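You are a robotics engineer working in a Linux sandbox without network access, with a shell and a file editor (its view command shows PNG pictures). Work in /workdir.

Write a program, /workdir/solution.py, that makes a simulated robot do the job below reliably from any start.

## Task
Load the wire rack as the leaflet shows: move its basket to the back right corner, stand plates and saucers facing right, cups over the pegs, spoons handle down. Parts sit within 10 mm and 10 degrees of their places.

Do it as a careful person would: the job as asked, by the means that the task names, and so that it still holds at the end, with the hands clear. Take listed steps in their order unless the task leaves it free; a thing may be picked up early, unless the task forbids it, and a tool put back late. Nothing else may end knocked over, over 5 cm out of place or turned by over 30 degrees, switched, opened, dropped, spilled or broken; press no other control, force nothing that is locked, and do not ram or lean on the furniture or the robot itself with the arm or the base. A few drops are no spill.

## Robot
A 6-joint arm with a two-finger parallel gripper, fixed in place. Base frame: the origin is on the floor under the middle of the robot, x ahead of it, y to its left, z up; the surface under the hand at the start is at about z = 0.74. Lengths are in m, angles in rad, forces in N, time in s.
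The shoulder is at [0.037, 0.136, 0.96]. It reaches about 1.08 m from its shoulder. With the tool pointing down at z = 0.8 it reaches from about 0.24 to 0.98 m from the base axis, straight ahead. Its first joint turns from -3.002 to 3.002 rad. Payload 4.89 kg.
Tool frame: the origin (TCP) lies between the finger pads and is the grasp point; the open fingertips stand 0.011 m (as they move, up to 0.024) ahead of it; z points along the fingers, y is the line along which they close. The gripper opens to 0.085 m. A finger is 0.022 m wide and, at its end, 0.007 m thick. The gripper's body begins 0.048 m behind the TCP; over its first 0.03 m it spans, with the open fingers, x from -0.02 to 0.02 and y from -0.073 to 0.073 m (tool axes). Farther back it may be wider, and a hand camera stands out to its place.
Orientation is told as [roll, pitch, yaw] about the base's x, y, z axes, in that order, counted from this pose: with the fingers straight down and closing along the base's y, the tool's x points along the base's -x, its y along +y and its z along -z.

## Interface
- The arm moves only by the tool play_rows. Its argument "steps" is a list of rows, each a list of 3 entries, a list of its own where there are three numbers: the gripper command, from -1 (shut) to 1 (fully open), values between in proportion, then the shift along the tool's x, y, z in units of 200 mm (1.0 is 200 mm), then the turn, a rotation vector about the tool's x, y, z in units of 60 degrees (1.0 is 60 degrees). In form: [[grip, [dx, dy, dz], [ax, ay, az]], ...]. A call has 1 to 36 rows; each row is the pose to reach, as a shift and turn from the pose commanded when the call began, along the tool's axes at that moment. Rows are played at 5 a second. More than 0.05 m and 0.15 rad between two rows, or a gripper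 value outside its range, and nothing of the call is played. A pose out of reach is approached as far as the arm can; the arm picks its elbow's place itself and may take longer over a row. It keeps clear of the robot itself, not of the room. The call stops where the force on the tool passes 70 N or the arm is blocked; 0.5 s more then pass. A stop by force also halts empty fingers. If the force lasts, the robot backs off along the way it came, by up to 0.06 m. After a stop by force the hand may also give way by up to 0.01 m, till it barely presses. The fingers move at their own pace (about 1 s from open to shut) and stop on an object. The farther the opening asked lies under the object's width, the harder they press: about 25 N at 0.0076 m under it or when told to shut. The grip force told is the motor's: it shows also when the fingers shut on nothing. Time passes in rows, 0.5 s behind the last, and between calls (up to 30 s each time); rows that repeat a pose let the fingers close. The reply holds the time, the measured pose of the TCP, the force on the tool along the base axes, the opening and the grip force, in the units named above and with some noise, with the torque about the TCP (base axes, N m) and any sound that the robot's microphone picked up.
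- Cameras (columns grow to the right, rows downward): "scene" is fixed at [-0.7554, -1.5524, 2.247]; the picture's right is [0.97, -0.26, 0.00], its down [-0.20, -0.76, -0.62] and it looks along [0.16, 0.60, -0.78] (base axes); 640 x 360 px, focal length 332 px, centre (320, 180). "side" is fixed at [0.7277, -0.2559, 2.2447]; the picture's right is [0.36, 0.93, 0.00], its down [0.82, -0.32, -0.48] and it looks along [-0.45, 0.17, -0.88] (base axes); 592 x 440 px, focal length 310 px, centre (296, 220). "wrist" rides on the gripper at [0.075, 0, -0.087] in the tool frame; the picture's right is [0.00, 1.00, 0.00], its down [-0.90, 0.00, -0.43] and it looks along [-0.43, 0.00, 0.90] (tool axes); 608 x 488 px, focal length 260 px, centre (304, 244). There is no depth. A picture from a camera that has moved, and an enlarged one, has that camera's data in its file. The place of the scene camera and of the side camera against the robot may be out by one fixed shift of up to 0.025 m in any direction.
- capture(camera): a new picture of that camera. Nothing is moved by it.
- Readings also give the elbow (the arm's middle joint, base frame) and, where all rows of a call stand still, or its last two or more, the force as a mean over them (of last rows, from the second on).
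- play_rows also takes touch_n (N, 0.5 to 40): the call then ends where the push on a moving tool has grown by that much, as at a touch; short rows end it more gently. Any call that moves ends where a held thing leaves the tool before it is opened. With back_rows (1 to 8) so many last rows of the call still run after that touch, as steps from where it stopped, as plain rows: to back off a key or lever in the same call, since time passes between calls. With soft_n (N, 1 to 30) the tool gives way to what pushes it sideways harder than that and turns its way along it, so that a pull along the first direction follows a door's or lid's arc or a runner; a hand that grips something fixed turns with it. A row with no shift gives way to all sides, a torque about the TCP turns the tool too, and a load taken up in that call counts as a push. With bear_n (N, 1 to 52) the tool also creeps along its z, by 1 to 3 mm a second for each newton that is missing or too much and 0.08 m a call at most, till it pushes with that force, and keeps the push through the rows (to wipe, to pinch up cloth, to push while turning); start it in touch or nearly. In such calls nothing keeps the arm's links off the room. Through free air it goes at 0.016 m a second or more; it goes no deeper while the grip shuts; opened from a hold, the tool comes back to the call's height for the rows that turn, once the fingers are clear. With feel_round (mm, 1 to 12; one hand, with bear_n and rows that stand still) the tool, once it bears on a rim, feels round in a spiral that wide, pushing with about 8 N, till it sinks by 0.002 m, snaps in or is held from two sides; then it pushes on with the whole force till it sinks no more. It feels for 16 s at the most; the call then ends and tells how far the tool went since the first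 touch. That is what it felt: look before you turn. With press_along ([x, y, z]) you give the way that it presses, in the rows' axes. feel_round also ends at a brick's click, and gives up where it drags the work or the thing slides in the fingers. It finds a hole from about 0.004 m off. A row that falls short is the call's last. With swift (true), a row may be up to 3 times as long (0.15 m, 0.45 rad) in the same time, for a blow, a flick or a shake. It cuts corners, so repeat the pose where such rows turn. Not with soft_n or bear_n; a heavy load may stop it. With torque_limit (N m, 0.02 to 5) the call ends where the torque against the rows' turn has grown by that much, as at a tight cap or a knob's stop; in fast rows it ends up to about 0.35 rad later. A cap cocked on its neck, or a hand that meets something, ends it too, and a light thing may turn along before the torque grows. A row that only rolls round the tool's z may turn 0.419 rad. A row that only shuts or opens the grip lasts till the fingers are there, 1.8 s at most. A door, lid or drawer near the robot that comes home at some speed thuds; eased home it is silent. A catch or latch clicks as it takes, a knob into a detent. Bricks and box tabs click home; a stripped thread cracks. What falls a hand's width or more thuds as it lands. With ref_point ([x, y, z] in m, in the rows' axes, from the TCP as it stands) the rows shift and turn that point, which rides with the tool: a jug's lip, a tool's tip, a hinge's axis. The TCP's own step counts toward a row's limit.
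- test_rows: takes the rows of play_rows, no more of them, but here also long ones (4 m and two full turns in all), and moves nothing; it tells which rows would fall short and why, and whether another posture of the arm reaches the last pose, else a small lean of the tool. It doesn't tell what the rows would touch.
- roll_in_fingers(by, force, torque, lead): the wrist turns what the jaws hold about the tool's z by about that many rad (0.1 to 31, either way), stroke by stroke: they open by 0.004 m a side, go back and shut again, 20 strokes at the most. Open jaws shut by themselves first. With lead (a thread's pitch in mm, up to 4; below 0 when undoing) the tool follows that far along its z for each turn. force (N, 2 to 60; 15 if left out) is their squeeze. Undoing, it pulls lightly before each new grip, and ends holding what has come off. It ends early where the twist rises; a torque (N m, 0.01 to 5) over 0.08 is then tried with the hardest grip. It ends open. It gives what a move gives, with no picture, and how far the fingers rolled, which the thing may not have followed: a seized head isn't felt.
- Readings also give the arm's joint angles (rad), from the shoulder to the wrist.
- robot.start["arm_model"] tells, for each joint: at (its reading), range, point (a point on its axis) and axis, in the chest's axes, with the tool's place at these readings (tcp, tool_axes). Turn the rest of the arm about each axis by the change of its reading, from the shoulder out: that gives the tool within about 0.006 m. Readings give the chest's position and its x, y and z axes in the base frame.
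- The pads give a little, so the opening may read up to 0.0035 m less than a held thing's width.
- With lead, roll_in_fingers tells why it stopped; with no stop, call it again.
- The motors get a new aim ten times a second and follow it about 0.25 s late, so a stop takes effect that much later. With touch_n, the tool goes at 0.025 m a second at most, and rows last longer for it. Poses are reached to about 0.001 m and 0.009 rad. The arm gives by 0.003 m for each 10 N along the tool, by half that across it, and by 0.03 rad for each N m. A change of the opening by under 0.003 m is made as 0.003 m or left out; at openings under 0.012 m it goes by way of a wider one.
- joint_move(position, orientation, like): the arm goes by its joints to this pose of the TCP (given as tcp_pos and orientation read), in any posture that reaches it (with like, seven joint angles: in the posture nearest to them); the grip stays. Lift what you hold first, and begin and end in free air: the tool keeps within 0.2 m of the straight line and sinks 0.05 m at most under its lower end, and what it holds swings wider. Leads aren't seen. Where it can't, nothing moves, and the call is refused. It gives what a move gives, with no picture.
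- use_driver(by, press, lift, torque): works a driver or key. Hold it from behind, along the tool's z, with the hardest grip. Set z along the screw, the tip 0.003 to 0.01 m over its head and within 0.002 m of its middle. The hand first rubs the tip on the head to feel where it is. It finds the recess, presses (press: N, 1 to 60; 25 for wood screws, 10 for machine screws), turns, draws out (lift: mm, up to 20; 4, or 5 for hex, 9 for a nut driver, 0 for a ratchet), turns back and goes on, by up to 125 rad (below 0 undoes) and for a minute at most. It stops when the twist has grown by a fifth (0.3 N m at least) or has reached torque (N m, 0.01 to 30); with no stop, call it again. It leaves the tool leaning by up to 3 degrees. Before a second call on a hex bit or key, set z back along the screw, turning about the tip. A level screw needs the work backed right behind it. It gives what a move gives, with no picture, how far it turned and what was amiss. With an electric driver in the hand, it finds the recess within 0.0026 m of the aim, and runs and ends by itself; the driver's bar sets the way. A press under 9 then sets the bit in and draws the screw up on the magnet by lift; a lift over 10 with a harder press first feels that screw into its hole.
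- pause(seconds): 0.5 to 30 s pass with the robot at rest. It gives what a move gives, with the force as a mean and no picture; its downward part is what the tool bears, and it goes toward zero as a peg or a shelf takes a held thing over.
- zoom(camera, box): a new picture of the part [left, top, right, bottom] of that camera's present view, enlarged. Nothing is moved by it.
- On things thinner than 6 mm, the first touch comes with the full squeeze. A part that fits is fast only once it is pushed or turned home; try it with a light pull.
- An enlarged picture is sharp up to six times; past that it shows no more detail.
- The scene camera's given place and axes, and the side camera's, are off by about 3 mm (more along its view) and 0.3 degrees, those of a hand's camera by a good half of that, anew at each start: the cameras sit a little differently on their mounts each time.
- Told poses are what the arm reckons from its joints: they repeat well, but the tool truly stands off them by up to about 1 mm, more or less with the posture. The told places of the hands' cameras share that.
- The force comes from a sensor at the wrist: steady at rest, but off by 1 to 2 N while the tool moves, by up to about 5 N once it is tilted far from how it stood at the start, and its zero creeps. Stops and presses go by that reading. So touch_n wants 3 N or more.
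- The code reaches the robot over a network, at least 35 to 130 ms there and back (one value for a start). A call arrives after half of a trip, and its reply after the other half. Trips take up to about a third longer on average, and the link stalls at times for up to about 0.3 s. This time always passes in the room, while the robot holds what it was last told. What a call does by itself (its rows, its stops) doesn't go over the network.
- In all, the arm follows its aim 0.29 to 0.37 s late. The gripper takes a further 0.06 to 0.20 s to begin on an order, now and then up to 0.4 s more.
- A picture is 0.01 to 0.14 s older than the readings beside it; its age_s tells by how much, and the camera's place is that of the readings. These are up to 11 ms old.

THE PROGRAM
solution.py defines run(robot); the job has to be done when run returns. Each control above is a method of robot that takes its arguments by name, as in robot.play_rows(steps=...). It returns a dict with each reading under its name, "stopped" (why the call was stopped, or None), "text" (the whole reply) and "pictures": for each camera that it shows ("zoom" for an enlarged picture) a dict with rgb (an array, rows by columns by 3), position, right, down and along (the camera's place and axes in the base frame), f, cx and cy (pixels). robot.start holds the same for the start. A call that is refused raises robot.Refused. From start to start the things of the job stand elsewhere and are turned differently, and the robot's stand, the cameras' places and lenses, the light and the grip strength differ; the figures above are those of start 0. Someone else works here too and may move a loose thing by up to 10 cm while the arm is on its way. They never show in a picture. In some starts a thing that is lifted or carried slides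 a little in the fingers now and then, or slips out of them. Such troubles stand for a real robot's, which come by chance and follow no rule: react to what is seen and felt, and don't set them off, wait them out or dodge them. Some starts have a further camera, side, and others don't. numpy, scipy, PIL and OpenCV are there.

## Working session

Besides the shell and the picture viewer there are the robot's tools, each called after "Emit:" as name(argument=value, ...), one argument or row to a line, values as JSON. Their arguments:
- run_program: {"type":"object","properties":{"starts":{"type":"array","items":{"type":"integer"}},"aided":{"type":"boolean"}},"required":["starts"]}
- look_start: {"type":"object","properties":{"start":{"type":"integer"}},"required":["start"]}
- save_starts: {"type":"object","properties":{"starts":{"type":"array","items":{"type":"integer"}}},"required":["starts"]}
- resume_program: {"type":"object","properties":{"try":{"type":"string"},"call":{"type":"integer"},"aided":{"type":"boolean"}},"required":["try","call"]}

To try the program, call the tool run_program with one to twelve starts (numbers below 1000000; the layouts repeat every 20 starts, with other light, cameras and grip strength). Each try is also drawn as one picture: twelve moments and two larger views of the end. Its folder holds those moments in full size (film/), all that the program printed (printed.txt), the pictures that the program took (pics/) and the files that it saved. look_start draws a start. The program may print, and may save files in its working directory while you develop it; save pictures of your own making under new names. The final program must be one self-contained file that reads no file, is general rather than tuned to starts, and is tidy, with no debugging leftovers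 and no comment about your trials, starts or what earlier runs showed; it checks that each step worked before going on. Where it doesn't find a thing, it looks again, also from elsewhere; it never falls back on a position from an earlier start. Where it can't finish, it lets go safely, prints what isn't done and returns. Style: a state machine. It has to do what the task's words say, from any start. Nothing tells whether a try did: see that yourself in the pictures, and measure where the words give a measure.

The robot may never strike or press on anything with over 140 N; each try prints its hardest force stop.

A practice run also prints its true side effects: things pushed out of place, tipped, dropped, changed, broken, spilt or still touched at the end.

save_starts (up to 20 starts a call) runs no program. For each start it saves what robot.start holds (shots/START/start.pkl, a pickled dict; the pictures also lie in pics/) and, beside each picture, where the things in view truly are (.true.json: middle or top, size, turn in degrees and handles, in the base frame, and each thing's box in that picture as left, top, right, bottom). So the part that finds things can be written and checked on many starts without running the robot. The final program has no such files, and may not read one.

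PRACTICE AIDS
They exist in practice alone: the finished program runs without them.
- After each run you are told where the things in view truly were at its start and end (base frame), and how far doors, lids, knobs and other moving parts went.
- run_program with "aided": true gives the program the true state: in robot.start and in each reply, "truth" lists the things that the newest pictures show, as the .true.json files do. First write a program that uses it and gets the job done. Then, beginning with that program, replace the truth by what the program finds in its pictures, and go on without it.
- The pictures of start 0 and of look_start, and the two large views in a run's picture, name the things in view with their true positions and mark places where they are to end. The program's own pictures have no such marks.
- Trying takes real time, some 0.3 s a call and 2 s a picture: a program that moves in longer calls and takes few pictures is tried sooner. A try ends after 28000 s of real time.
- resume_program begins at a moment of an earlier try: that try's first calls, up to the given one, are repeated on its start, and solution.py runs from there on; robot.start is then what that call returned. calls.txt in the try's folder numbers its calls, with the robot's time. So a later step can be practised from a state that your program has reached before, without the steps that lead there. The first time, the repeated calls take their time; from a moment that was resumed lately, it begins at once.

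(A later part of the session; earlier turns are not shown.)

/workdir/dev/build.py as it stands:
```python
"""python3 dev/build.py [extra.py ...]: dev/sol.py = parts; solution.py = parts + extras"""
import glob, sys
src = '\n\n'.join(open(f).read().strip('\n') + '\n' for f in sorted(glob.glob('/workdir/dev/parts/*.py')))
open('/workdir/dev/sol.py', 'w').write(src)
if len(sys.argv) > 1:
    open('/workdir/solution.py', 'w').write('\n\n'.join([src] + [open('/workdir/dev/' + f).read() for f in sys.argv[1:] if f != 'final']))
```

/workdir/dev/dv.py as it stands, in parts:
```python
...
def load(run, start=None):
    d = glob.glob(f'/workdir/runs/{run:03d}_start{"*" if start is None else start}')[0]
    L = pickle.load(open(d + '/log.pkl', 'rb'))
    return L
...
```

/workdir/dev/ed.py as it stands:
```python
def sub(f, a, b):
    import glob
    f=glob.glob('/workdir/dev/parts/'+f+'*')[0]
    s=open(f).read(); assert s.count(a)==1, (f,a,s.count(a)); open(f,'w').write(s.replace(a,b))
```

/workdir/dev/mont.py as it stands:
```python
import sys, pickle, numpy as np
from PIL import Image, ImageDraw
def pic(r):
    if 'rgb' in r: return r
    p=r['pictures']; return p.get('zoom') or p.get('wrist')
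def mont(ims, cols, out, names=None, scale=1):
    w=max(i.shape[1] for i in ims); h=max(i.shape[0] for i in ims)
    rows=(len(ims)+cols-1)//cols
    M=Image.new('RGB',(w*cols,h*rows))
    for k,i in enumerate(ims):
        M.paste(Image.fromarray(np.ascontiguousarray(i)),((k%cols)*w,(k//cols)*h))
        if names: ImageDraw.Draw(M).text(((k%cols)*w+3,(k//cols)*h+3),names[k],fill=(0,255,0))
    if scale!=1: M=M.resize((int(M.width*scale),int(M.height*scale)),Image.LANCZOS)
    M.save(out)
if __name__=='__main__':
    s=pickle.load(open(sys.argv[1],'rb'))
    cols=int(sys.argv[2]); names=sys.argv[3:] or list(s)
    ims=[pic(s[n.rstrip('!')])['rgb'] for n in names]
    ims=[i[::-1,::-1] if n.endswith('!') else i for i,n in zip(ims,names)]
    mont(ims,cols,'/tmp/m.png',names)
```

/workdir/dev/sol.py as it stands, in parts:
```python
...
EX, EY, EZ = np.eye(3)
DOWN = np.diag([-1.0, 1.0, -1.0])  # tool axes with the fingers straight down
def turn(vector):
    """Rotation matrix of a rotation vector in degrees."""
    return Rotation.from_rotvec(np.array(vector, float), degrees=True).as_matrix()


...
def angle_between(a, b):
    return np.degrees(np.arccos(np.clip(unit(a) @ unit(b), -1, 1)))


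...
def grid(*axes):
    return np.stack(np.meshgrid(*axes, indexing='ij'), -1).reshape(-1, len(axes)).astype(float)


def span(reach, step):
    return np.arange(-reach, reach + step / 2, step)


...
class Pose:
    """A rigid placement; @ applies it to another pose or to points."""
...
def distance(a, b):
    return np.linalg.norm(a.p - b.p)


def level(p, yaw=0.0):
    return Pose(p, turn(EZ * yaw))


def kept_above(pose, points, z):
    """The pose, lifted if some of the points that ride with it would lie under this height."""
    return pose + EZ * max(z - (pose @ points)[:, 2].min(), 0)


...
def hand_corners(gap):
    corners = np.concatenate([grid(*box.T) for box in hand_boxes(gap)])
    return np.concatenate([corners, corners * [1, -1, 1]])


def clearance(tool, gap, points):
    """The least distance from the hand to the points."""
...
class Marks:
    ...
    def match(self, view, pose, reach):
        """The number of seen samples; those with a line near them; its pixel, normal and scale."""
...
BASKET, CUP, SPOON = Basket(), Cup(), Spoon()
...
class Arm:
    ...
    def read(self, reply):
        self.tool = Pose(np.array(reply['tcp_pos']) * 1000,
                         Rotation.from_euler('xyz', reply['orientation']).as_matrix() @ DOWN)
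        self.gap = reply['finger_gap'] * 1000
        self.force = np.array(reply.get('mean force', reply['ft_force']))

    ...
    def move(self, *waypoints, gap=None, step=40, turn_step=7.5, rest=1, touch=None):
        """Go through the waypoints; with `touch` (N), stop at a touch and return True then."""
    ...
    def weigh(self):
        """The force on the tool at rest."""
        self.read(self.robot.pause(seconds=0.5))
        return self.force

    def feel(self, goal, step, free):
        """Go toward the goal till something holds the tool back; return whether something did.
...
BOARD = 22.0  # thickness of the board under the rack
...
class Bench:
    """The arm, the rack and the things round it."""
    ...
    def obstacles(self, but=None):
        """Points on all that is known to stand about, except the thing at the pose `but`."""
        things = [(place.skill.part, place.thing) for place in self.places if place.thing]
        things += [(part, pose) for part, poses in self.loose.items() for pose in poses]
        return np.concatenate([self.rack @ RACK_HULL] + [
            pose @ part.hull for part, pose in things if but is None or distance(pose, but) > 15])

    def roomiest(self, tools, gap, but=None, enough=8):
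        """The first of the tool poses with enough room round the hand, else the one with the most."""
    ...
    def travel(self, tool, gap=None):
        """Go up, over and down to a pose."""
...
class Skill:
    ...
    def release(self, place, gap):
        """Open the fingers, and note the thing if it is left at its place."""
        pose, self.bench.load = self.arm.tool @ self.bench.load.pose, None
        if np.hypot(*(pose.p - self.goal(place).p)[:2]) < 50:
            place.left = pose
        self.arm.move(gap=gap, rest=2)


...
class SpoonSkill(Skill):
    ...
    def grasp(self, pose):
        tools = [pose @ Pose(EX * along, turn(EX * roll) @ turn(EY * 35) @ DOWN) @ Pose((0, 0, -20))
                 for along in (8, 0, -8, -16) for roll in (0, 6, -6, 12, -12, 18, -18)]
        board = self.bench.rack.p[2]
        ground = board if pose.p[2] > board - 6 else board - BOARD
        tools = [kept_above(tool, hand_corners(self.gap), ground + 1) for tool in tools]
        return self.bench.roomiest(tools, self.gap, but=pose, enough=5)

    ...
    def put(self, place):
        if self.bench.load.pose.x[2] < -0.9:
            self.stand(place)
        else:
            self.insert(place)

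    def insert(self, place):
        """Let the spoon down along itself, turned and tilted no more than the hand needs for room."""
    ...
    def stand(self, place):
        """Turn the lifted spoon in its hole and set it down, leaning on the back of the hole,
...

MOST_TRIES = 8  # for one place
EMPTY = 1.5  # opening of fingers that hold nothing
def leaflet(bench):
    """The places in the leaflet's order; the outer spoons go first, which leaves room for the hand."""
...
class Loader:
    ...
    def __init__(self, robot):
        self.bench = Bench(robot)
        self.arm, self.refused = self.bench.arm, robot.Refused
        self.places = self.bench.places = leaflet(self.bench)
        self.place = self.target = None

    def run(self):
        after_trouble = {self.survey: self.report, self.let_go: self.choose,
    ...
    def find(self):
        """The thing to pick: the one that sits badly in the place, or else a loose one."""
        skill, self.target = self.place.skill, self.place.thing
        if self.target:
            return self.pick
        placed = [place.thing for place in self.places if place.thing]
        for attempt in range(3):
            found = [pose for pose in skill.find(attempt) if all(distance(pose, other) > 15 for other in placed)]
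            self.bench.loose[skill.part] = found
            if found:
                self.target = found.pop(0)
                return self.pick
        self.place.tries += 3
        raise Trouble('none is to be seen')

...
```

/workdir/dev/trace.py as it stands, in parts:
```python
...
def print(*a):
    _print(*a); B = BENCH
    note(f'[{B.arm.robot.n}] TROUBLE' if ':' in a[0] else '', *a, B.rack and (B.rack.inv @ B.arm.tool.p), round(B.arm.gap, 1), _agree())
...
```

View /tmp/m.png

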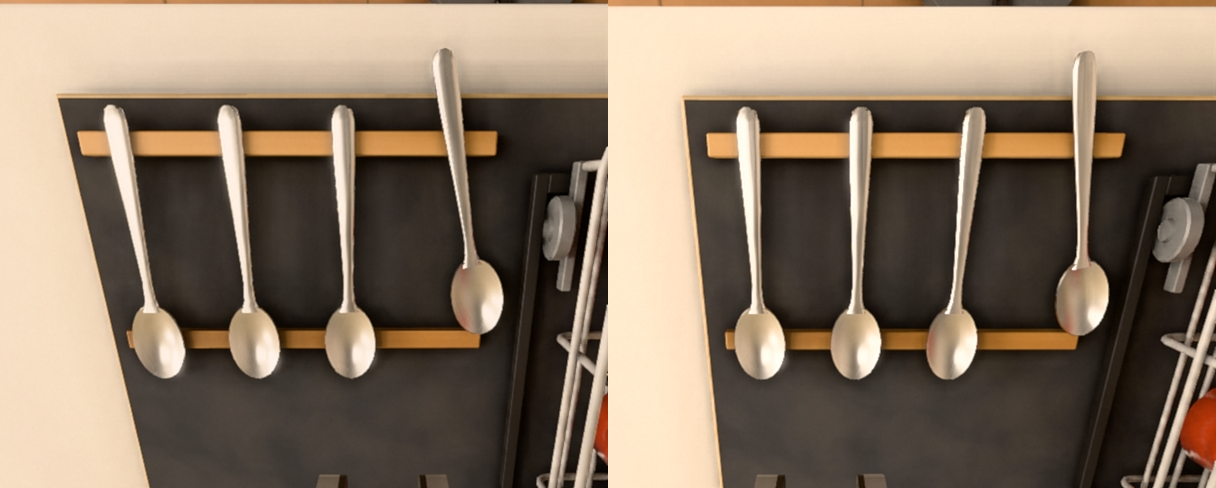

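```bash
cd /workdir; for f in runs/*/log.txt; do grep -v "^      \[" $f | grep -B2 -A4 "slipped" | grep -E "took|slipped|find" | sed "s|^|$(dirname $f | sed 's|runs/||') |" | cut -c1-170; done; grep -l "slipped" runs/*/printed.txt; ls runs | wc -l
```

```text
020_start12 [420] spoon 4 find 3 [ -86.7 -289.6   10.8] y0 | T[ -86 -288   11] y0 t0 [0.99, 0.97, 1.0, 0.3, 0.26, 0.23]
020_start12   [428] took 6.7 yaw-0 [ -86.9 -289.9   10.8] y-0 | T[ -85 -289   11] y0 t0 [0.98]
020_start12 [430] TROUBLE spoon 4: it slipped out of the fingers [ -67.9 -290.2   70. ] 0.0 []
020_start12 [438] spoon 4 find 3 [ -90.4 -290.3   10.8] y-2 | T[ -89 -289   11] y-1 t0 [1.0, 0.33, 0.97, 0.97, 0.25, 0.28]
020_start12   [446] took 6.7 yaw-1 [ -91.  -290.4   10.8] y-2 | T[ -89 -291   11] y0 t1 [0.98]
021_start18 [240] cup 1 find 4 [ 118.  -264.7   30.1] t0.0 | T[ 118 -264   30] y-90 t0 [0.67, 0.58, 0.79, 0.62]
021_start18   [248] took 51.6 yaw45 [ 118.6 -264.2   29.6] t0.1 | T[ 118 -264   30] y-90 t0 [0.73, 0.67]
021_start18 [250] TROUBLE cup 1: it slipped out of the fingers [ 118.5 -264.3   94. ] 44.4 []
021_start18 [476] spoon 2 find 2 [ -86.3 -342.8   10.8] y0 | T[ -86 -343   11] y0 t0 [1.0, 0.2, 1.0, 0.33, 0.25, 0.26]
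021_start18   [484] took 6.8 yaw-0 [ -86.4 -343.1   10.8] y-0 | T[ -86 -344   11] y1 t0 [0.93]
021_start18 [486] TROUBLE spoon 2: it slipped out of the fingers [ -66.5 -343.5   69.2] 0.0 []
021_start18 [494] spoon 2 find 2 [ -90.4 -342.8   10.8] y-1 | T[ -91 -342   11] y-1 t0 [0.99, 1.0, 0.3, 0.23, 0.28]
021_start18   [502] took 6.8 yaw-1 [ -91.1 -343.2   10.8] y-1 | T[ -91 -343   11] y-1 t0 [0.88]
021_start18 [549] spoon 3 find 1 [ -86.5 -396.    10.8] y0 | T[ -86 -395   11] y0 t0 [0.99, 0.2, 0.33, 0.32]
021_start18   [557] took 6.8 yaw0 [ -86.8 -396.1   10.8] y-0 | T[ -86 -396   11] y1 t0 [0.93]
021_start18 [559] TROUBLE spoon 3: it slipped out of the fingers [ -66.2 -396.6   69.6] 0.0 []
021_start18 [567] spoon 3 find 1 [ -97.3 -398.3   10.8] y-6 | T[ -98 -397   11] y-6 t0 [0.94, 0.32, 0.32]
021_start18   [575] took 6.8 yaw-6 [ -97.6 -398.5   10.8] y-6 | T[ -98 -399   11] y-5 t0 [0.98]
024_start27 [423] spoon 4 find 3 [ -86.8 -289.2   11.2] y-0 | T[ -86 -288   11] y0 t0 [0.18, 0.26, 0.34, 0.28, 0.38, 0.32]
024_start27   [431] took 6.9 yaw-0 [ -87.8 -289.1   11.2] y-0 | T[ -86 -289   12] y1 t0 [0.9]
024_start27 [434] TROUBLE spoon 4: it slipped out of the fingers [ -69.  -290.1  172.1] 0.0 []
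024_start27 [445] spoon 4 find 3 [-113.4 -290.     7.7] y-3 | T[-113 -289    9] y-3 t6 [0.91, 0.28, 0.26, 0.37, 0.3, 0.41]
024_start27   [453] took 6.9 yaw-4 [-114.2 -289.9    7.8] y-4 | T[-113 -289    9] y-3 t6 [0.86]
027_start101 [361] spoon 1 find 4 [ -86.3 -236.4   11.6] y0 | T[ -85 -237   10] y0 t0 [0.99, 1.0, 1.0, 1.0]
027_start101   [369] took 7.3 yaw6 [ -86.2 -236.7   11.6] y0 | T[ -85 -236   10] y0 t0 [0.95]
027_start101 [371] TROUBLE spoon 1: it slipped out of the fingers [ -66.6 -241.7   70.1] 0.0 []
027_start101 [382] spoon 1 find 4 [ -92.  -234.8   11.6] y-2 | T[ -90 -235   10] y-2 t0 [0.98, 1.0, 1.0, 1.0]
027_start101   [390] took 7.3 yaw4 [ -92.  -235.1   11.6] y-2 | T[ -91 -235   10] y-2 t1 [0.93]
027_start101 [393] TROUBLE spoon 1: it slipped out of the fingers [ -72.6 -240.8   88.8] 0.0 []
027_start101 [404] spoon 1 find 4 [-109.4 -230.4    9.3] y12 | T[-108 -232    9] y13 t3 [0.94, 1.0, 1.0, 1.0, 0.36, 0.3]
runs/020_start12/printed.txt
runs/021_start18/printed.txt
runs/024_start27/printed.txt
runs/026_start108/printed.txt
runs/027_start101/printed.txt
71
```

```bash
cd /workdir; grep -h "no longer\|keep still\|moved between" runs/02*/printed.txt | sort | uniq -c; cat runs/026_start104/pics/979_zoom.json | head -c 600; echo; python3 - <<'EOF'
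import json,glob,numpy as np
for run,org in (('026_start104',(588,135,762)),('026_start101',(588,85,762))):
    out=[]
    for f in sorted(glob.glob(f'/workdir/runs/{run}/pics/*.json'),key=lambda f:int(f.split('/')[-1].split('_')[0])):
        d=json.load(open(f)); 
        if 'position' not in d: continue
        n=f.split('/')[-1][:-5]
        if 'scene' in n or 'side' in n: continue
        p=np.array(d['position'])*1000-org
        out.append(f"{n.replace('_zoom','z').replace('_wrist','w')}({p[0]:.0f},{p[1]:.0f},{p[2]:.0f})")
    print(run,len(out)); print(' '.join(out))
EOF
```

```text
      5 cup 1: it is no longer where it was seen
      3 cup 2: it is no longer where it was seen
      1 cup 3: it is no longer where it was seen
      1 plate 1: it is no longer where it was seen
{"position": [0.5595, 0.1011, 1.0668], "right": [-0.1482, 0.9885, -0.032], "down": [0.7004, 0.1277, 0.7022], "along": [0.6983, 0.0815, -0.7112], "f": 1184.0, "cx": 835.3, "cy": 488.0, "age_s": 0.023}
026_start104 272
000w(-266,280,397) 003w(-192,34,568) 006w(-2,72,328) 008w(-51,233,336) 011w(-61,3,348) 013w(-52,-227,328) 016w(-2,-67,328) 019w(-60,-1,380) 023z(-134,57,262) 032z(27,-85,388) 033w(27,-85,388) 048z(64,-86,301) 049w(64,-86,301) 051z(-130,171,300) 054z(0,170,300) 059z(-107,262,289) 068z(-135,136,434) 069w(-135,136,434) 083z(-129,25,309) 085z(-8,25,308) 088z(-130,170,301) 091z(1,169,300) 095z(-106,296,289) 104z(-134,105,433) 105w(-134,105,433) 118z(-128,-7,309) 120z(-8,-6,308) 124z(-131,170,300) 126z(0,169,300) 130z(-106,398,290) 139z(-135,74,434) 140w(-135,74,434) 153z(-128,-39,309) 155z(-9,-38,308) 158z(-130,169,300) 160z(0,169,300) 165z(-106,212,268) 173z(-135,35,412) 174w(-135,35,412) 187z(-128,-72,297) 189z(-9,-72,297) 193z(-130,170,300) 195z(0,170,299) 199z(-106,316,268) 207z(-136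,4,412) 208w(-136,4,412) 221z(-128,-103,298) 223z(-8,-102,298) 227z(-130,168,301) 229z(0,169,300) 233z(-106,350,268) 241z(-134,-27,412) 242w(-134,-27,412) 257z(-129,-134,297) 260z(-9,-133,297) 263w(21,-270,350) 265w(-31,-350,350) 268z(-24,-212,180) 272z(-25,-212,132) 277z(30,72,272) 278w(30,72,272) 292z(85,65,305) 294z(34,135,305) 296w(21,-271,350) 298w(-29,-350,351) 301z(63,-212,180) 306z(64,-212,131) 311z(138,-17,270) 312w(138,-17,270) 326z(85,-25,305) 328z(35,45,305) 330w(19,-271,349) 332w(-30,-350,350) 335z(-47,-364,180) 340z(-47,-365,131) 344z(-33,-192,271) 345w(-33,-192,271) 359z(5,-187,306) 361z(-46,-117,305) 363w(19,-271,350) 365w(-30,-350,352) 368z(41,-365,179) 372z(41,-366,132) 377z(-139,-180,270) 378w(-139,-180,270) 391z(-84,-187,305) 394z(-136,-116,305) 396z(62,-86,301) 397w(62,-86,301) 399z(-121,-271,291) 402z(-121,-360,290) 406z(-58,-286,167) 422z(-50,-110,290) 424z(-70,-20,295) 426z(-30,61,306) 428z(64,-86,302) 429w(64,-86,302) 450z(-49,-109,291) 453z(-70,-20,295) 455z(-30,60,306) 457z(63,-86,301) 458w(63,-86,301) 460z(-120,-271,290) 463z(-120,-359,291) 467z(-59,-291,173) 483z(-50,-242,290) 485z(-69,-152,296) 487z(-29,-71,304) 489z(63,-86,302) 490w(63,-85,302) 511z(-49,-242,290) 513z(-69,-152,295) 515z(-28,-72,305) 517z(63,-86,302) 518w(63,-86,302) 520z(-121,-270,290) 524z(-121,-361,291) 528z(-58,-343,174) 543z(-49,-147,290) 545z(-70,-58,296) 548z(-30,23,305) 550z(64,-86,302) 551w(64,-86,302) 572z(-49,-149,291) 574z(-69,-57,295) 576z(-30,23,305) 578z(64,-86,301) 579w(64,-86,301) 581z(-120,-271,291) 584z(-120,-360,291) 588z(-59,-397,172) 604z(-50,-204,290) 606z(-69,-114,296) 608z(-30,-34,305) 610z(64,-86,302) 611w(64,-86,302) 632z(-50,-204,290) 634z(-69,-114,296) 636z(-30,-34,305) 638z(63,-85,302) 639w(63,-85,302) 641z(-128,25,309) 643z(-8,24,308) 646z(-129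,-7,307) 648z(-9,-6,309) 651z(-128,-38,309) 653z(-8,-38,309) 656z(-128,-71,297) 658z(-8,-70,297) 661z(-128,-102,297) 663z(-8,-102,298) 666z(-128,-132,298) 668z(-8,-133,298) 671z(85,66,306) 673z(35,135,306) 676z(83,-24,305) 678z(34,45,305) 680z(4,-186,305) 682z(-46,-116,305) 684z(-85,-186,306) 686z(-136,-117,306) 688z(-51,-111,290) 690z(-70,-19,296) 692z(-31,60,306) 694z(-90,-71,290) 696z(-10,-131,300) 698z(-10,-0,310) 700z(64,-85,301) 701w(64,-85,301) 722z(-50,-110,291) 724z(-71,-20,296) 726z(-30,59,306) 728z(63,-87,301) 729w(62,-87,301) 731z(-127,25,310) 733z(-8,24,308) 736z(-128,-7,308) 738z(-8,-6,308) 741z(-128,-38,308) 743z(-8,-38,308) 746z(-128,-71,297) 748z(-8,-72,297) 751z(-128,-102,297) 753z(-8,-102,298) 756z(-129,-132,297) 758z(-8,-134,297) 761z(84,66,304) 763z(36,135,306) 765z(84,-24,305) 768z(36,46,306) 770z(5,-186,306) 772z(-45,-116,305) 774z(-86,-186,305) 776z(-134,-116,305) 778z(-49,-243,291) 780z(-70,-152,295) 782z(-29,-73,306) 784z(-89,-202,290) 786z(-9,-262,301) 788z(-9,-133,310) 790z(63,-85,301) 791w(63,-86,301) 812z(-49,-242,291) 814z(-70,-153,296) 816z(-29,-72,305) 818z(63,-86,301) 819w(63,-86,301) 821z(-128,25,308) 823z(-8,24,308) 826z(-128,-7,308) 828z(-8,-8,308) 831z(-128,-37,309) 833z(-8,-38,308) 836z(-128,-71,297) 838z(-8,-72,297) 841z(-129,-102,297) 843z(-8,-102,298) 846z(-128,-132,298) 848z(-8,-134,297) 851z(84,66,305) 853z(35,135,305) 855z(84,-25,304) 857z(35,46,305) 859z(4,-187,305) 861z(-46,-116,305) 863z(-85,-187,306) 865z(-135,-116,305) 867z(-51,-111,291) 869z(-70,-20,294) 871z(-31,60,304) 874z(-50,-149,290) 876z(-70,-58,295) 878z(-30,22,305) 880z(-89,-108,291) 882z(-11,-169,300) 884z(-9,-38,310) 886z(62,-86,301) 887w(62,-86,301) 907z(-50,-148,290) 909z(-70,-58,296) 911z(-30,22,305) 913z(64,-85,302) 914w(64,-85,302) 916z(-128,24,307) 918z(-9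,24,309) 922z(-128,-6,309) 924z(-8,-7,308) 927z(-128,-37,309) 929z(-8,-38,309) 932z(-128,-70,296) 934z(-9,-72,297) 937z(-128,-101,298) 939z(-8,-102,297) 942z(-128,-132,297) 944z(-9,-133,298) 947z(85,66,306) 949z(34,135,305) 951z(86,-24,305) 953z(35,45,305) 955z(4,-186,304) 957z(-46,-116,306) 959z(-86,-187,305) 961z(-135,-117,306) 963z(-51,-110,290) 965z(-70,-20,296) 967z(-31,61,305) 969z(-48,-243,291) 971z(-70,-152,294) 973z(-29,-72,305) 975z(-50,-205,290) 977z(-69,-113,296) 979z(-28,-34,305)
026_start101 211
000w(-135,-140,468) 003w(-159,-108,568) 006w(1,67,330) 008w(-49,227,340) 011w(-60,-2,349) 013w(-49,-233,329) 016w(-0,-71,329) 018w(-60,-1,381) 022z(-135,58,262) 031z(28,-84,388) 032w(28,-84,388) 046z(63,-84,301) 047w(63,-84,301) 051z(25,-84,262) 060z(27,-84,389) 061w(27,-84,389) 073z(63,-86,302) 074w(63,-86,302) 077z(-132,171,301) 079z(-0,170,301) 084z(-107,264,290) 092z(-134,136,434) 094w(-134,136,434) 107z(-130,25,309) 109z(-10,26,308) 113z(-133,170,300) 115z(-1,170,300) 120z(-107,297,290) 128z(-134,104,434) 129w(-134,104,434) 144z(-130,-6,308) 146z(-10,-6,308) 150z(-131,171,302) 152z(-1,170,301) 156z(-106,401,290) 164z(-135,75,434) 165w(-135,75,434) 178z(-129,-37,309) 180z(-10,-37,309) 184z(-132,171,301) 186z(-1,170,301) 190z(-107,212,269) 198z(-135,35,412) 199w(-135,35,412) 212z(-130,-71,297) 215z(-10,-70,298) 218z(-132,171,301) 220z(-1,170,300) 224z(-107,316,269) 232z(-136,4,411) 233w(-136,4,411) 248z(-130,-102,297) 251z(-10,-101,298) 254z(-132,170,301) 256z(-1,169,300) 260z(-107,350,268) 268z(-135,-27,412) 269w(-135,-27,412) 282z(-130,-132,298) 284z(-9,-133,297) 287w(19,-270,350) 289w(-32,-349,352) 293z(-24,-210,180) 297z(-24,-211,132) 301z(136,180,271) 302w(136,180,270) 316z(85,66,305) 318z(34,137,306) 320w(19,-270,349) 323w(-30,-350,350) 326z(62,-212,181) 330z(63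,-211,131) 334z(31,89,272) 335w(31,89,272) 349z(84,-24,306) 351z(34,46,306) 353w(20,-270,350) 355w(-31,-349,351) 358z(-46,-364,180) 363z(-47,-364,131) 367z(-35,-191,271) 368w(-35,-191,271) 382z(4,-186,306) 384z(-47,-116,305) 386w(20,-270,351) 388w(-32,-350,351) 391z(41,-364,179) 395z(42,-365,131) 400z(-140,-178,269) 401w(-140,-178,269) 414z(-86,-186,306) 416z(-137,-116,305) 418z(63,-85,301) 419w(63,-85,301) 421z(-122,-270,292) 425z(-122,-360,290) 429z(-60,-286,167) 445z(-50,-109,291) 447z(-69,-17,296) 449z(-30,62,304) 451z(63,-85,302) 452w(63,-85,302) 473z(-48,-109,291) 475z(-69,-18,295) 477z(-28,61,305) 479z(63,-86,302) 480w(63,-86,302) 482z(-123,-268,290) 485z(-122,-360,291) 490z(-60,-289,174) 505z(-49,-240,290) 507z(-70,-150,296) 510z(-30,-70,304) 512z(63,-85,302) 513w(63,-85,302) 534z(-49,-240,291) 536z(-69,-150,296) 538z(-30,-70,306) 540z(63,-85,301) 541w(63,-85,301) 543z(-121,-270,292) 546z(-122,-361,291) 550z(-60,-342,175) 566z(-49,-147,290) 568z(-68,-56,296) 570z(-30,24,306) 572z(62,-86,302) 573w(62,-86,302) 594z(-50,-146,290) 596z(-69,-56,297) 598z(-30,23,305) 600z(62,-85,302) 601w(62,-85,302) 603z(-122,-269,290) 606z(-122,-361,290) 610z(-60,-394,174) 626z(-50,-203,292) 628z(-69,-113,296) 630z(-30,-33,306) 632z(62,-84,301) 633w(62,-84,301) 654z(-49,-203,291) 656z(-69,-113,296) 658z(-30,-33,306) 660z(63,-84,301) 661w(63,-84,301) 663z(-129,25,308) 665z(-10,26,309) 668z(-128,-6,309) 670z(-9,-5,308) 673z(-130,-37,308) 675z(-8,-37,309) 679z(-130,-69,297) 681z(-9,-70,298) 684z(-129,-101,298) 686z(-10,-102,298) 689z(-129,-132,297) 691z(-10,-132,298) 694z(85,67,306) 696z(34,136,305) 698z(84,-24,305) 700z(33,47,305) 702z(4,-186,306) 704z(-46,-115,306) 706z(-86,-186,306) 708z(-137,-116,305) 710z(-50,-108,290) 712z(-69,-17,296) 714z(-30,63,306) 716z(-51,-241,290) 718z(-71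,-150,296) 720z(-31,-70,306) 722z(-91,-200,292) 724z(-11,-260,300) 727z(-11,-131,312) 729z(62,-84,301) 730w(62,-84,301) 750z(-51,-241,291) 752z(-71,-149,296) 754z(-31,-70,306) 756z(63,-85,302) 757w(63,-85,302) 759z(-129,26,308) 761z(-8,25,308) 764z(-129,-5,309) 766z(-9,-6,309) 770z(-129,-37,308) 772z(-9,-36,309) 775z(-129,-71,297) 777z(-8,-71,298) 780z(-128,-101,298) 782z(-9,-102,298) 785z(-129,-132,297) 787z(-8,-131,298) 790z(84,66,306) 792z(34,137,306) 794z(84,-24,306) 796z(34,46,305) 798z(4,-186,306) 800z(-46,-115,305) 802z(-87,-184,306) 804z(-136,-116,307) 806z(-50,-109,291) 808z(-69,-17,296) 810z(-29,63,306) 812z(-50,-147,290) 814z(-70,-55,296) 816z(-31,24,306) 818z(-51,-202,292) 820z(-71,-112,296) 822z(-32,-32,305)
```

```bash
cd /workdir; python3 - <<'EOF'
import cv2,numpy as np
def row(run,ids):
    r=[]
    for i in ids:
        im=cv2.imread(f'/workdir/runs/{run}/pics/{i}_zoom.png'); im=cv2.resize(im,(304,244),interpolation=cv2.INTER_AREA)
        cv2.putText(im,str(i),(4,18),0,0.6,(0,255,255),2); r.append(im)
    return np.hstack(r)
rows=[row('026_start104',[450,453,455,688,690,692]),row('026_start104',[511,513,515,778,780,782]),row('026_start104',[572,574,576,874,876,878]),row('026_start101',[534,536,538,716,718,720])]
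cv2.imwrite('/tmp/m.png',np.vstack(rows))
EOF
```

```text
(no output)
```

View /tmp/m.png

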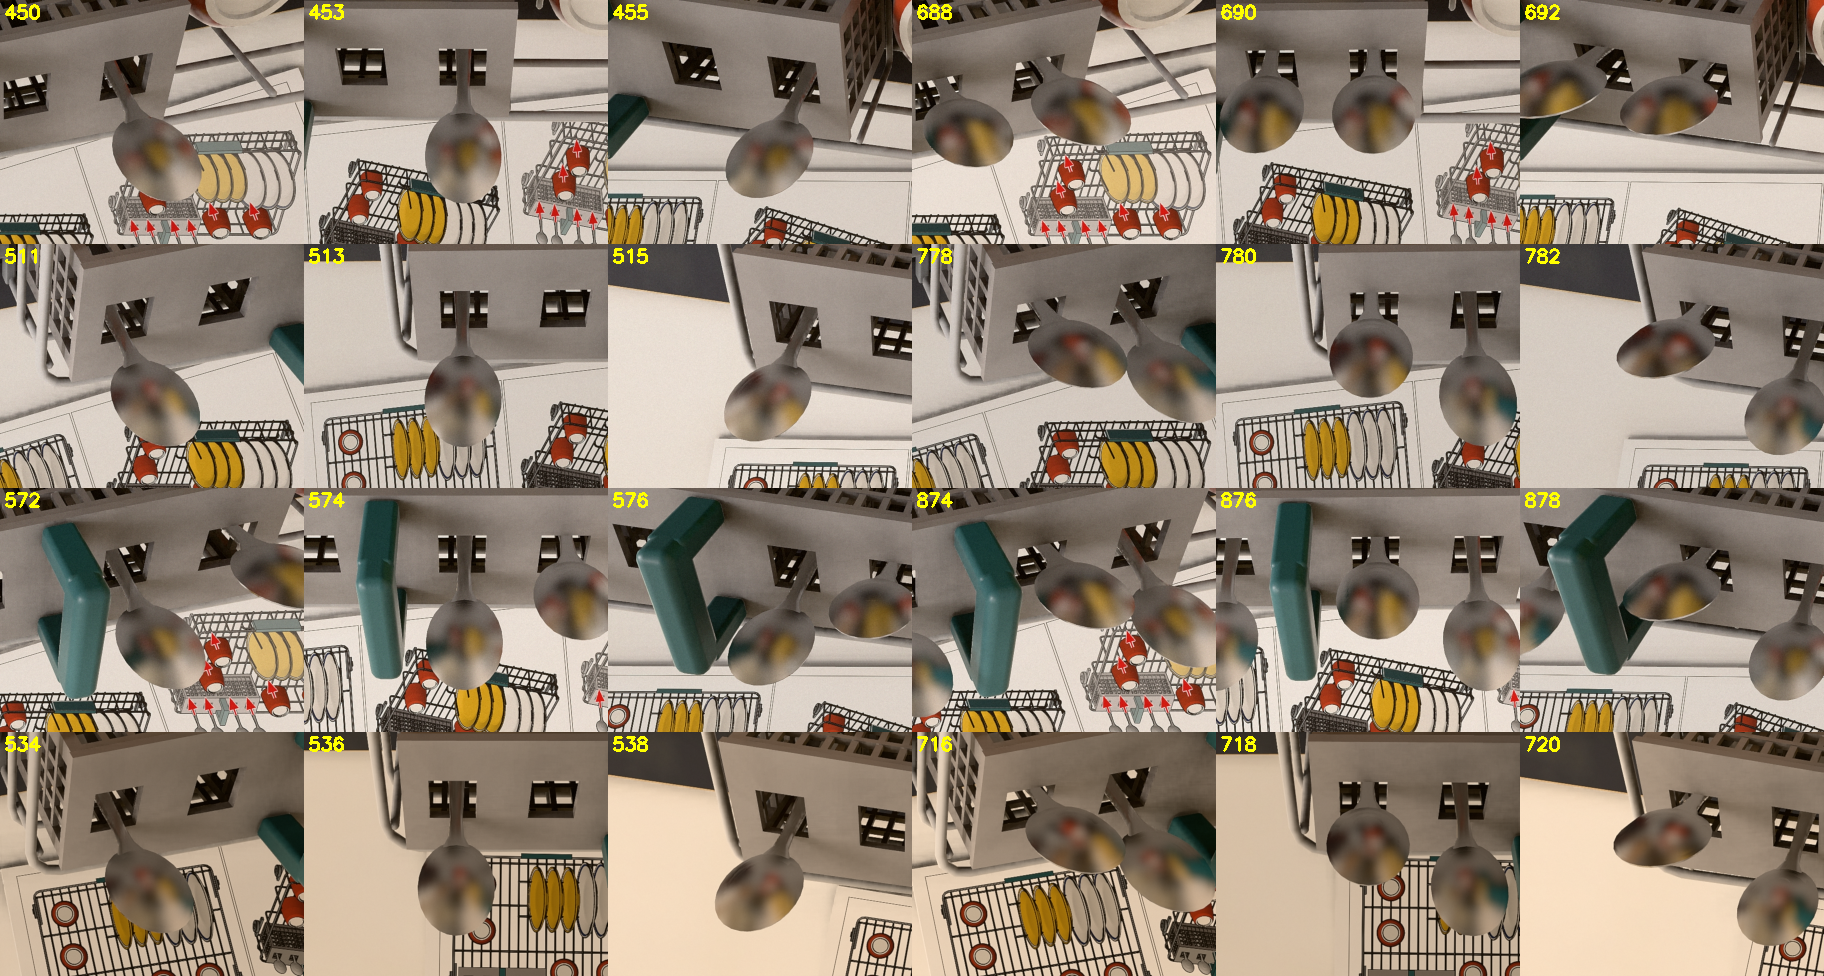

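```bash
cd /workdir; python3 - <<'EOF'
import cv2,numpy as np
def row(run,ids):
    r=[]
    for i in ids:
        im=cv2.imread(f'/workdir/runs/{run}/pics/{i}_zoom.png'); im=cv2.resize(im[90:400],(365,186),interpolation=cv2.INTER_AREA)
        cv2.putText(im,str(i),(4,18),0,0.6,(0,255,255),2); r.append(im)
    return np.hstack(r)
rows=[row('026_start104',[457,489,517,550,578]),row('026_start104',[610,638,700,728,790]),row('026_start101',[479,512,540,572,600]),row('026_start101',[632,660,729,756,756])]
cv2.imwrite('/tmp/m.png',np.vstack(rows))
EOF
```

```text
(no output)
```

View /tmp/m.png

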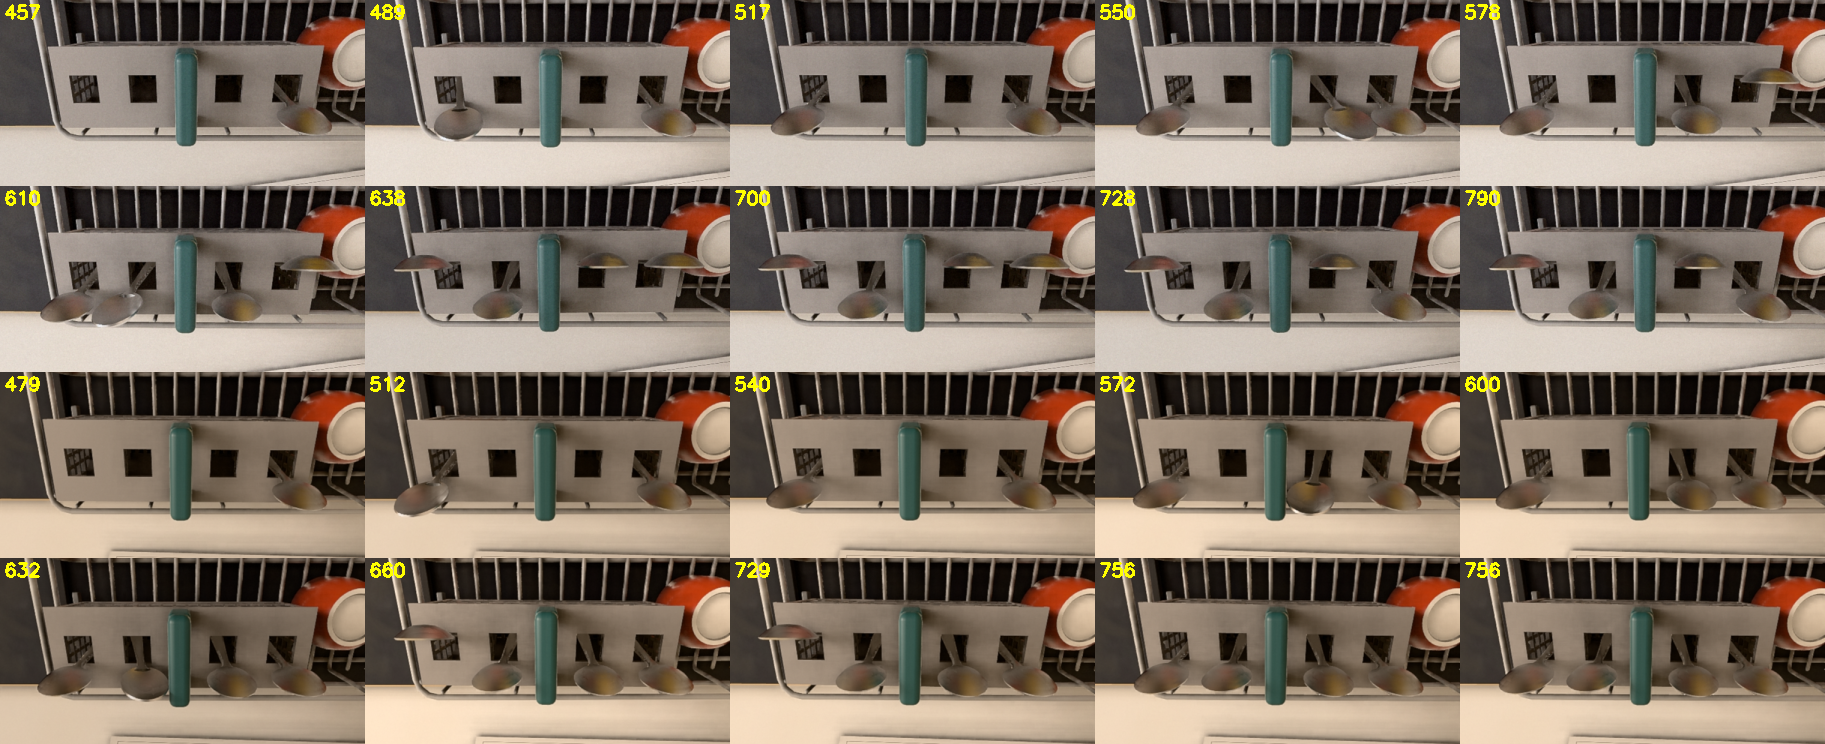

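```bash
cd /workdir; python3 - <<'EOF'
import re,glob,collections,numpy as np
st=collections.defaultdict(list)
for f in sorted(glob.glob('runs/02[1-7]*/log.txt')):
    prev=None;k=0;last=None
    for line in open(f):
        m=re.match(r'\s+\[(\d+)\] (\w+) .* B T\[([^\]]*)\] y(-?\d+) t(\d+) S',line)
        if not m: continue
        p=np.array(m[3].split(),float); name=m[2]
        k=k+1 if name==last else 0; last=name
        if prev is not None:
            d=np.linalg.norm((p-prev[0])[:2]); st[(name,min(k,2))].append(d)
            if d>=2 or int(m[5])>0: print(f.split('/')[1],line.strip()[:170])
        prev=(p,)
for k,v in st.items(): print(k,len(v),np.mean(v).round(2),(np.array(v)>1.5).sum())
EOF
```

```text
021_start26 [570] close [ 110.1 -102.4  152.2] 7.5 [1.4 1.3 2.9] B T[ 94 -78  84] y-91 t0 S T[  98 -104   90] y58 t76
021_start26 [571] lift [112.9 -98.3 180.7] 7.5 [ 0.9  1.3 -0.7] B T[ 94 -76  84] y-90 t0 S T[101 -99 118] y59 t77
021_start26 [573] stand [  98.2 -105.9  183. ] 7.5 [0.  0.7 0.6] B T[ 96 -89  84] y-88 t0 S T[ 100 -122  121] y104 t90
021_start26 [575] feel [ 108.7 -105.8  160.6] 7.5 [-0.1  0.8  0.3] B T[101 -88  84] y-86 t0 S T[ 107 -122   99] y43 t93
('travel', 1) 152 0.21 0
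('insert', 0) 144 0.01 0
('feel', 0) 226 0.02 1
('feel', 1) 149 0.02 0
('release', 0) 150 0.07 0
('travel', 0) 151 0.0 0
('reach', 0) 77 0.0 0
('close', 0) 77 0.33 1
('lift', 0) 77 0.14 1
('stand', 0) 154 0.0 0
('stand', 1) 77 0.17 1
('feel', 2) 78 0.0 0
('seat', 0) 77 0.01 0
('travel', 2) 109 0.31 0
('let_go', 0) 2 0.0 0
('_drop', 0) 1 1.0 0
('_drop', 1) 1 0.0 0
```

```bash
cd /workdir; cat > /tmp/cov.py <<'EOF'
exec(open('/workdir/dev/dv.py').read())
class A: gap=18
rack=level((600,200,762),0)
b=Bench.__new__(Bench); b.arm=A(); b.rack=rack; b.loose={}; b.load=None
pl=b.places=leaflet(b)
for p in pl[:11]: p.thing=rack@p.where
pts=b.obstacles()
def room(pose,alongs,rolls,yaws,pitches):
    best=0
    for along in alongs:
      for roll in rolls:
        for yaw in yaws:
          for pitch in pitches:
            t=pose@Pose(EX*along,turn(EZ*yaw)@turn(EX*roll)@turn(EY*pitch)@DOWN)@Pose((0,0,-20))
            t=kept_above(t,hand_corners(18),763)
            best=max(best,min(clearance(t+EZ*l,18,pts) for l in (0,20)))
            if best>5: return best
    return best
yaws=[-45,-30,-20,-10,0,10,20,30,45,60,90]
for name,args in dict(now=((8,0,-8,-16),(0,6,12,18),(0,),(35,)),roll30=((8,0,-8,-16),(0,6,12,18,24,30),(0,),(35,)),
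    yaw=((8,0,-8,-16),(0,12,18,24),(0,-8,-16,8),(35,)), top=((0,-15,-30,-45),(0,15,30,-15,-30),(0,),(0,-30,30))).items():
    print(name,yaws)
    for X in (-108,-86):
      for Y in (-245,-236,-228,-220,-212):
        print(X,Y,np.array([room(rack@level((X,Y,10),y),*args) if (level((X,Y,10),y)@SPOON.hull)[:,1].max()<-188 else np.nan for y in yaws]))
EOF
python3 /tmp/cov.py
```

```text
now [-45, -30, -20, -10, 0, 10, 20, 30, 45, 60, 90]
-108 -245 [ 9.6 12.3 14.6  5.5 12.   6.5  2.7  0.8  0.   nan  nan]
-108 -236 [ nan 12.3  5.8 12.6  8.9  0.4  0.   0.   nan  nan  nan]
-108 -228 [ nan  8.8 14.4 12.4  1.3  0.   0.   0.   nan  nan  nan]
-108 -220 [nan nan 7.1 4.4 0.  0.  0.  nan nan nan nan]
-108 -212 [nan nan nan  0.  0.  0. nan nan nan nan nan]
-86 -245 [ 8.3  9.3 10.9  5.3 12.   6.4  4.7  0.9  0.   nan  nan]
-86 -236 [ nan  9.3  5.9 12.6  8.9  1.9  0.   0.   nan  nan  nan]
-86 -228 [ nan  8.6 14.7 12.4  1.3  0.   0.   0.   nan  nan  nan]
-86 -220 [nan nan 7.  4.4 0.  0.  0.  nan nan nan nan]
-86 -212 [nan nan nan  0.  0.  0. nan nan nan nan nan]
roll30 [-45, -30, -20, -10, 0, 10, 20, 30, 45, 60, 90]
-108 -245 [ 9.6 12.3 14.6  5.5 12.   6.5 11.8  5.5  6.   nan  nan]
-108 -236 [ nan 12.3  5.8 12.6  8.9 12.8  5.3  5.2  nan  nan  nan]
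-108 -228 [ nan  8.8 14.4 12.4  7.   6.4  3.9  2.7  nan  nan  nan]
-108 -220 [ nan  nan  7.1 11.5  8.5  3.8  1.4  nan  nan  nan  nan]
-108 -212 [nan nan nan 8.4 3.8 0.  nan nan nan nan nan]
-86 -245 [ 8.3  9.3 10.9  5.3 12.   6.4  7.8  5.5  7.8  nan  nan]
-86 -236 [ nan  9.3  5.9 12.6  8.9  9.8  5.2  7.3  nan  nan  nan]
-86 -228 [ nan  8.6 14.7 12.4  7.2  6.2  5.3  3.1  nan  nan  nan]
-86 -220 [ nan  nan  7.  11.4  8.7  4.2  1.5  nan  nan  nan  nan]
-86 -212 [nan nan nan 8.  4.2 1.  nan nan nan nan nan]
yaw [-45, -30, -20, -10, 0, 10, 20, 30, 45, 60, 90]
-108 -245 [ 9.6 12.3 14.6  5.5  8.6  8.4 11.   6.7  5.7  nan  nan]
-108 -236 [ nan 12.3  5.8 10.   9.5  6.5  8.2  6.   nan  nan  nan]
-108 -228 [ nan  8.8  5.8 11.7  8.5  5.6  5.4  2.   nan  nan  nan]
-108 -220 [ nan  nan  6.  11.1  9.3  5.5  0.5  nan  nan  nan  nan]
-108 -212 [nan nan nan 8.9 7.3 0.  nan nan nan nan nan]
-86 -245 [ 8.3  9.3 10.9  5.3  8.7  8.3 10.9  6.9  5.9  nan  nan]
-86 -236 [nan 9.3 5.9 9.3 9.5 6.5 8.3 5.7 nan nan nan]
-86 -228 [ nan  8.6  5.5 11.7  8.6  5.6  5.7  1.9  nan  nan  nan]
-86 -220 [ nan  nan  6.1 11.1  9.3  5.8  0.5  nan  nan  nan  nan]
-86 -212 [nan nan nan 8.7 7.2 1.4 nan nan nan nan nan]
top [-45, -30, -20, -10, 0, 10, 20, 30, 45, 60, 90]
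-108 -245 [ 8.8  5.2  6.8  8.  12.   9.4  7.2  5.4  6.5  nan  nan]
-108 -236 [ nan  5.2  6.8  8.  12.   9.4  7.2  5.4  nan  nan  nan]
-108 -228 [ nan  5.1  6.8  8.  11.1  9.6  7.2  5.4  nan  nan  nan]
-108 -220 [nan nan 6.7 7.7 5.3 7.2 8.9 nan nan nan nan]
-108 -212 [nan nan nan 7.1 8.2 6.7 nan nan nan nan nan]
-86 -245 [13.8 15.9  9.4 20.  22.3 20.   9.3 18.  17.9  nan  nan]
-86 -236 [ nan  8.8 12.6 13.4 15.1 13.4 12.7 10.1  nan  nan  nan]
-86 -228 [ nan  8.   8.5 10.3 11.1 10.2  8.6  5.5  nan  nan  nan]
-86 -220 [ nan  nan  8.9 14.3  5.3 14.4  9.9  nan  nan  nan  nan]
-86 -212 [nan nan nan 6.7 8.2 7.1 nan nan nan nan nan]
```

```bash
cd /workdir; diff -r dev/parts dev/parts_v4 && echo same; python3 - <<'EOF'
exec(open('/workdir/dev/ed.py').read())
sub('60', '''        tools = [pose @ Pose(EX * along, turn(EX * roll) @ turn(EY * 35) @ DOWN) @ Pose((0, 0, -20))
                 for along in (8, 0, -8, -16) for roll in (0, 6, -6, 12, -12, 18, -18)]
        board = self.bench.rack.p[2]
        ground = board if pose.p[2] > board - 6 else board - BOARD
        tools = [kept_above(tool, hand_corners(self.gap), ground + 1) for tool in tools]
        return''', '''        """Slanted, ready for the hole; or, if it lies too flat or too cramped for that, any way that fits."""
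        board = self.bench.rack.p[2]
        ground = board if pose.p[2] > board - 6 else board - BOARD
        slanted = grid([0], [35], [8, 0, -8, -16], [0, 6, -6, 12, -12, 18, -18]) if pose.p[2] > ground + 7 else []
        tools = [pose @ Pose(EX * along, turn(EX * roll) @ turn(EY * pitch) @ turn(EZ * flip) @ DOWN)
                 for flip, pitch, along, roll in
                 (*slanted, *grid([0, 180], [0, -25], [0, -14, -28], [0, 15, -15, 30, -30]))]
        tools = [kept_above(tool - tool.z * 20, hand_corners(self.gap), ground + 1) for tool in tools]
        return''')
sub('60', '''        if self.bench.load.pose.x[2] < -0.9:
            self.stand(place)
        else:
            self.insert(place)
''', '''        slant = angle_between(self.bench.load.pose.x, -EZ)
        if slant < 25:
            self.stand(place)
        elif slant < 70:
            self.insert(place)
        else:
            self.lay(place)

    def lay(self, place):
        """Lay the spoon on its rest again, as far from the rack and the other spoons as can be."""
        arm, bench = self.arm, self.bench
        taken = np.array([-205] + [(bench.rack.inv @ pose.p)[1] for pose in bench.loose[SPOON]])
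        y = max(span(75, 3) - 315, key=lambda y: abs(taken - y).min())
        tool = bench.roomiest([bench.rack @ level((-86, y, 12.5), yaw) @ bench.load.pose.inv
                               for yaw in (0, -20, 20)], self.gap, enough=3)
        bench.travel(tool + EZ * 25)
        arm.feel(tool, 5, arm.weigh())
        self.release(place, self.gap)
        arm.move(arm.tool - arm.tool.z * 25, step=10, rest=0)
''')
sub('70', "MOST_TRIES = 8 ", "MOST_TRIES = 10 ")
sub('70', '''        self.place = self.target = None
''', '''        self.place = self.target = None
        self.tried = []  # the poses of the loose things that the hand went for
''')
sub('70', '''        """The thing to pick: the one that sits badly in the place, or else a loose one."""
''', '''        """The thing to pick: the one that sits badly in the place, or else a loose one.

        A loose thing that was tried twice and is still there waits for the others.
        """
''')
sub('70', '''            self.bench.loose[skill.part] = found
            if found:
                self.target = found.pop(0)
''', '''            found.sort(key=lambda pose: sum(distance(pose, other) < 10 for other in self.tried) // 2)
            self.bench.loose[skill.part] = found
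            if found:
                self.target = found.pop(0)
                self.tried.append(self.target)
''')
EOF
awk 'length>120' dev/parts/*.py; ls dev; cat dev/ed.py
```

```text
same
aided.py
build.py
collect1.py
dv.py
ed.py
final_v4.py
fitrack.py
lib0.py
lib1.py
logger.py
mont.py
parts
parts_v1
parts_v2
parts_v3
parts_v4
r.py
resume.py
sol.py
sumlog.py
tools.py
trace.py
def sub(f, a, b):
    import glob
    f=glob.glob('/workdir/dev/parts/'+f+'*')[0]
    s=open(f).read(); assert s.count(a)==1, (f,a,s.count(a)); open(f,'w').write(s.replace(a,b))
```

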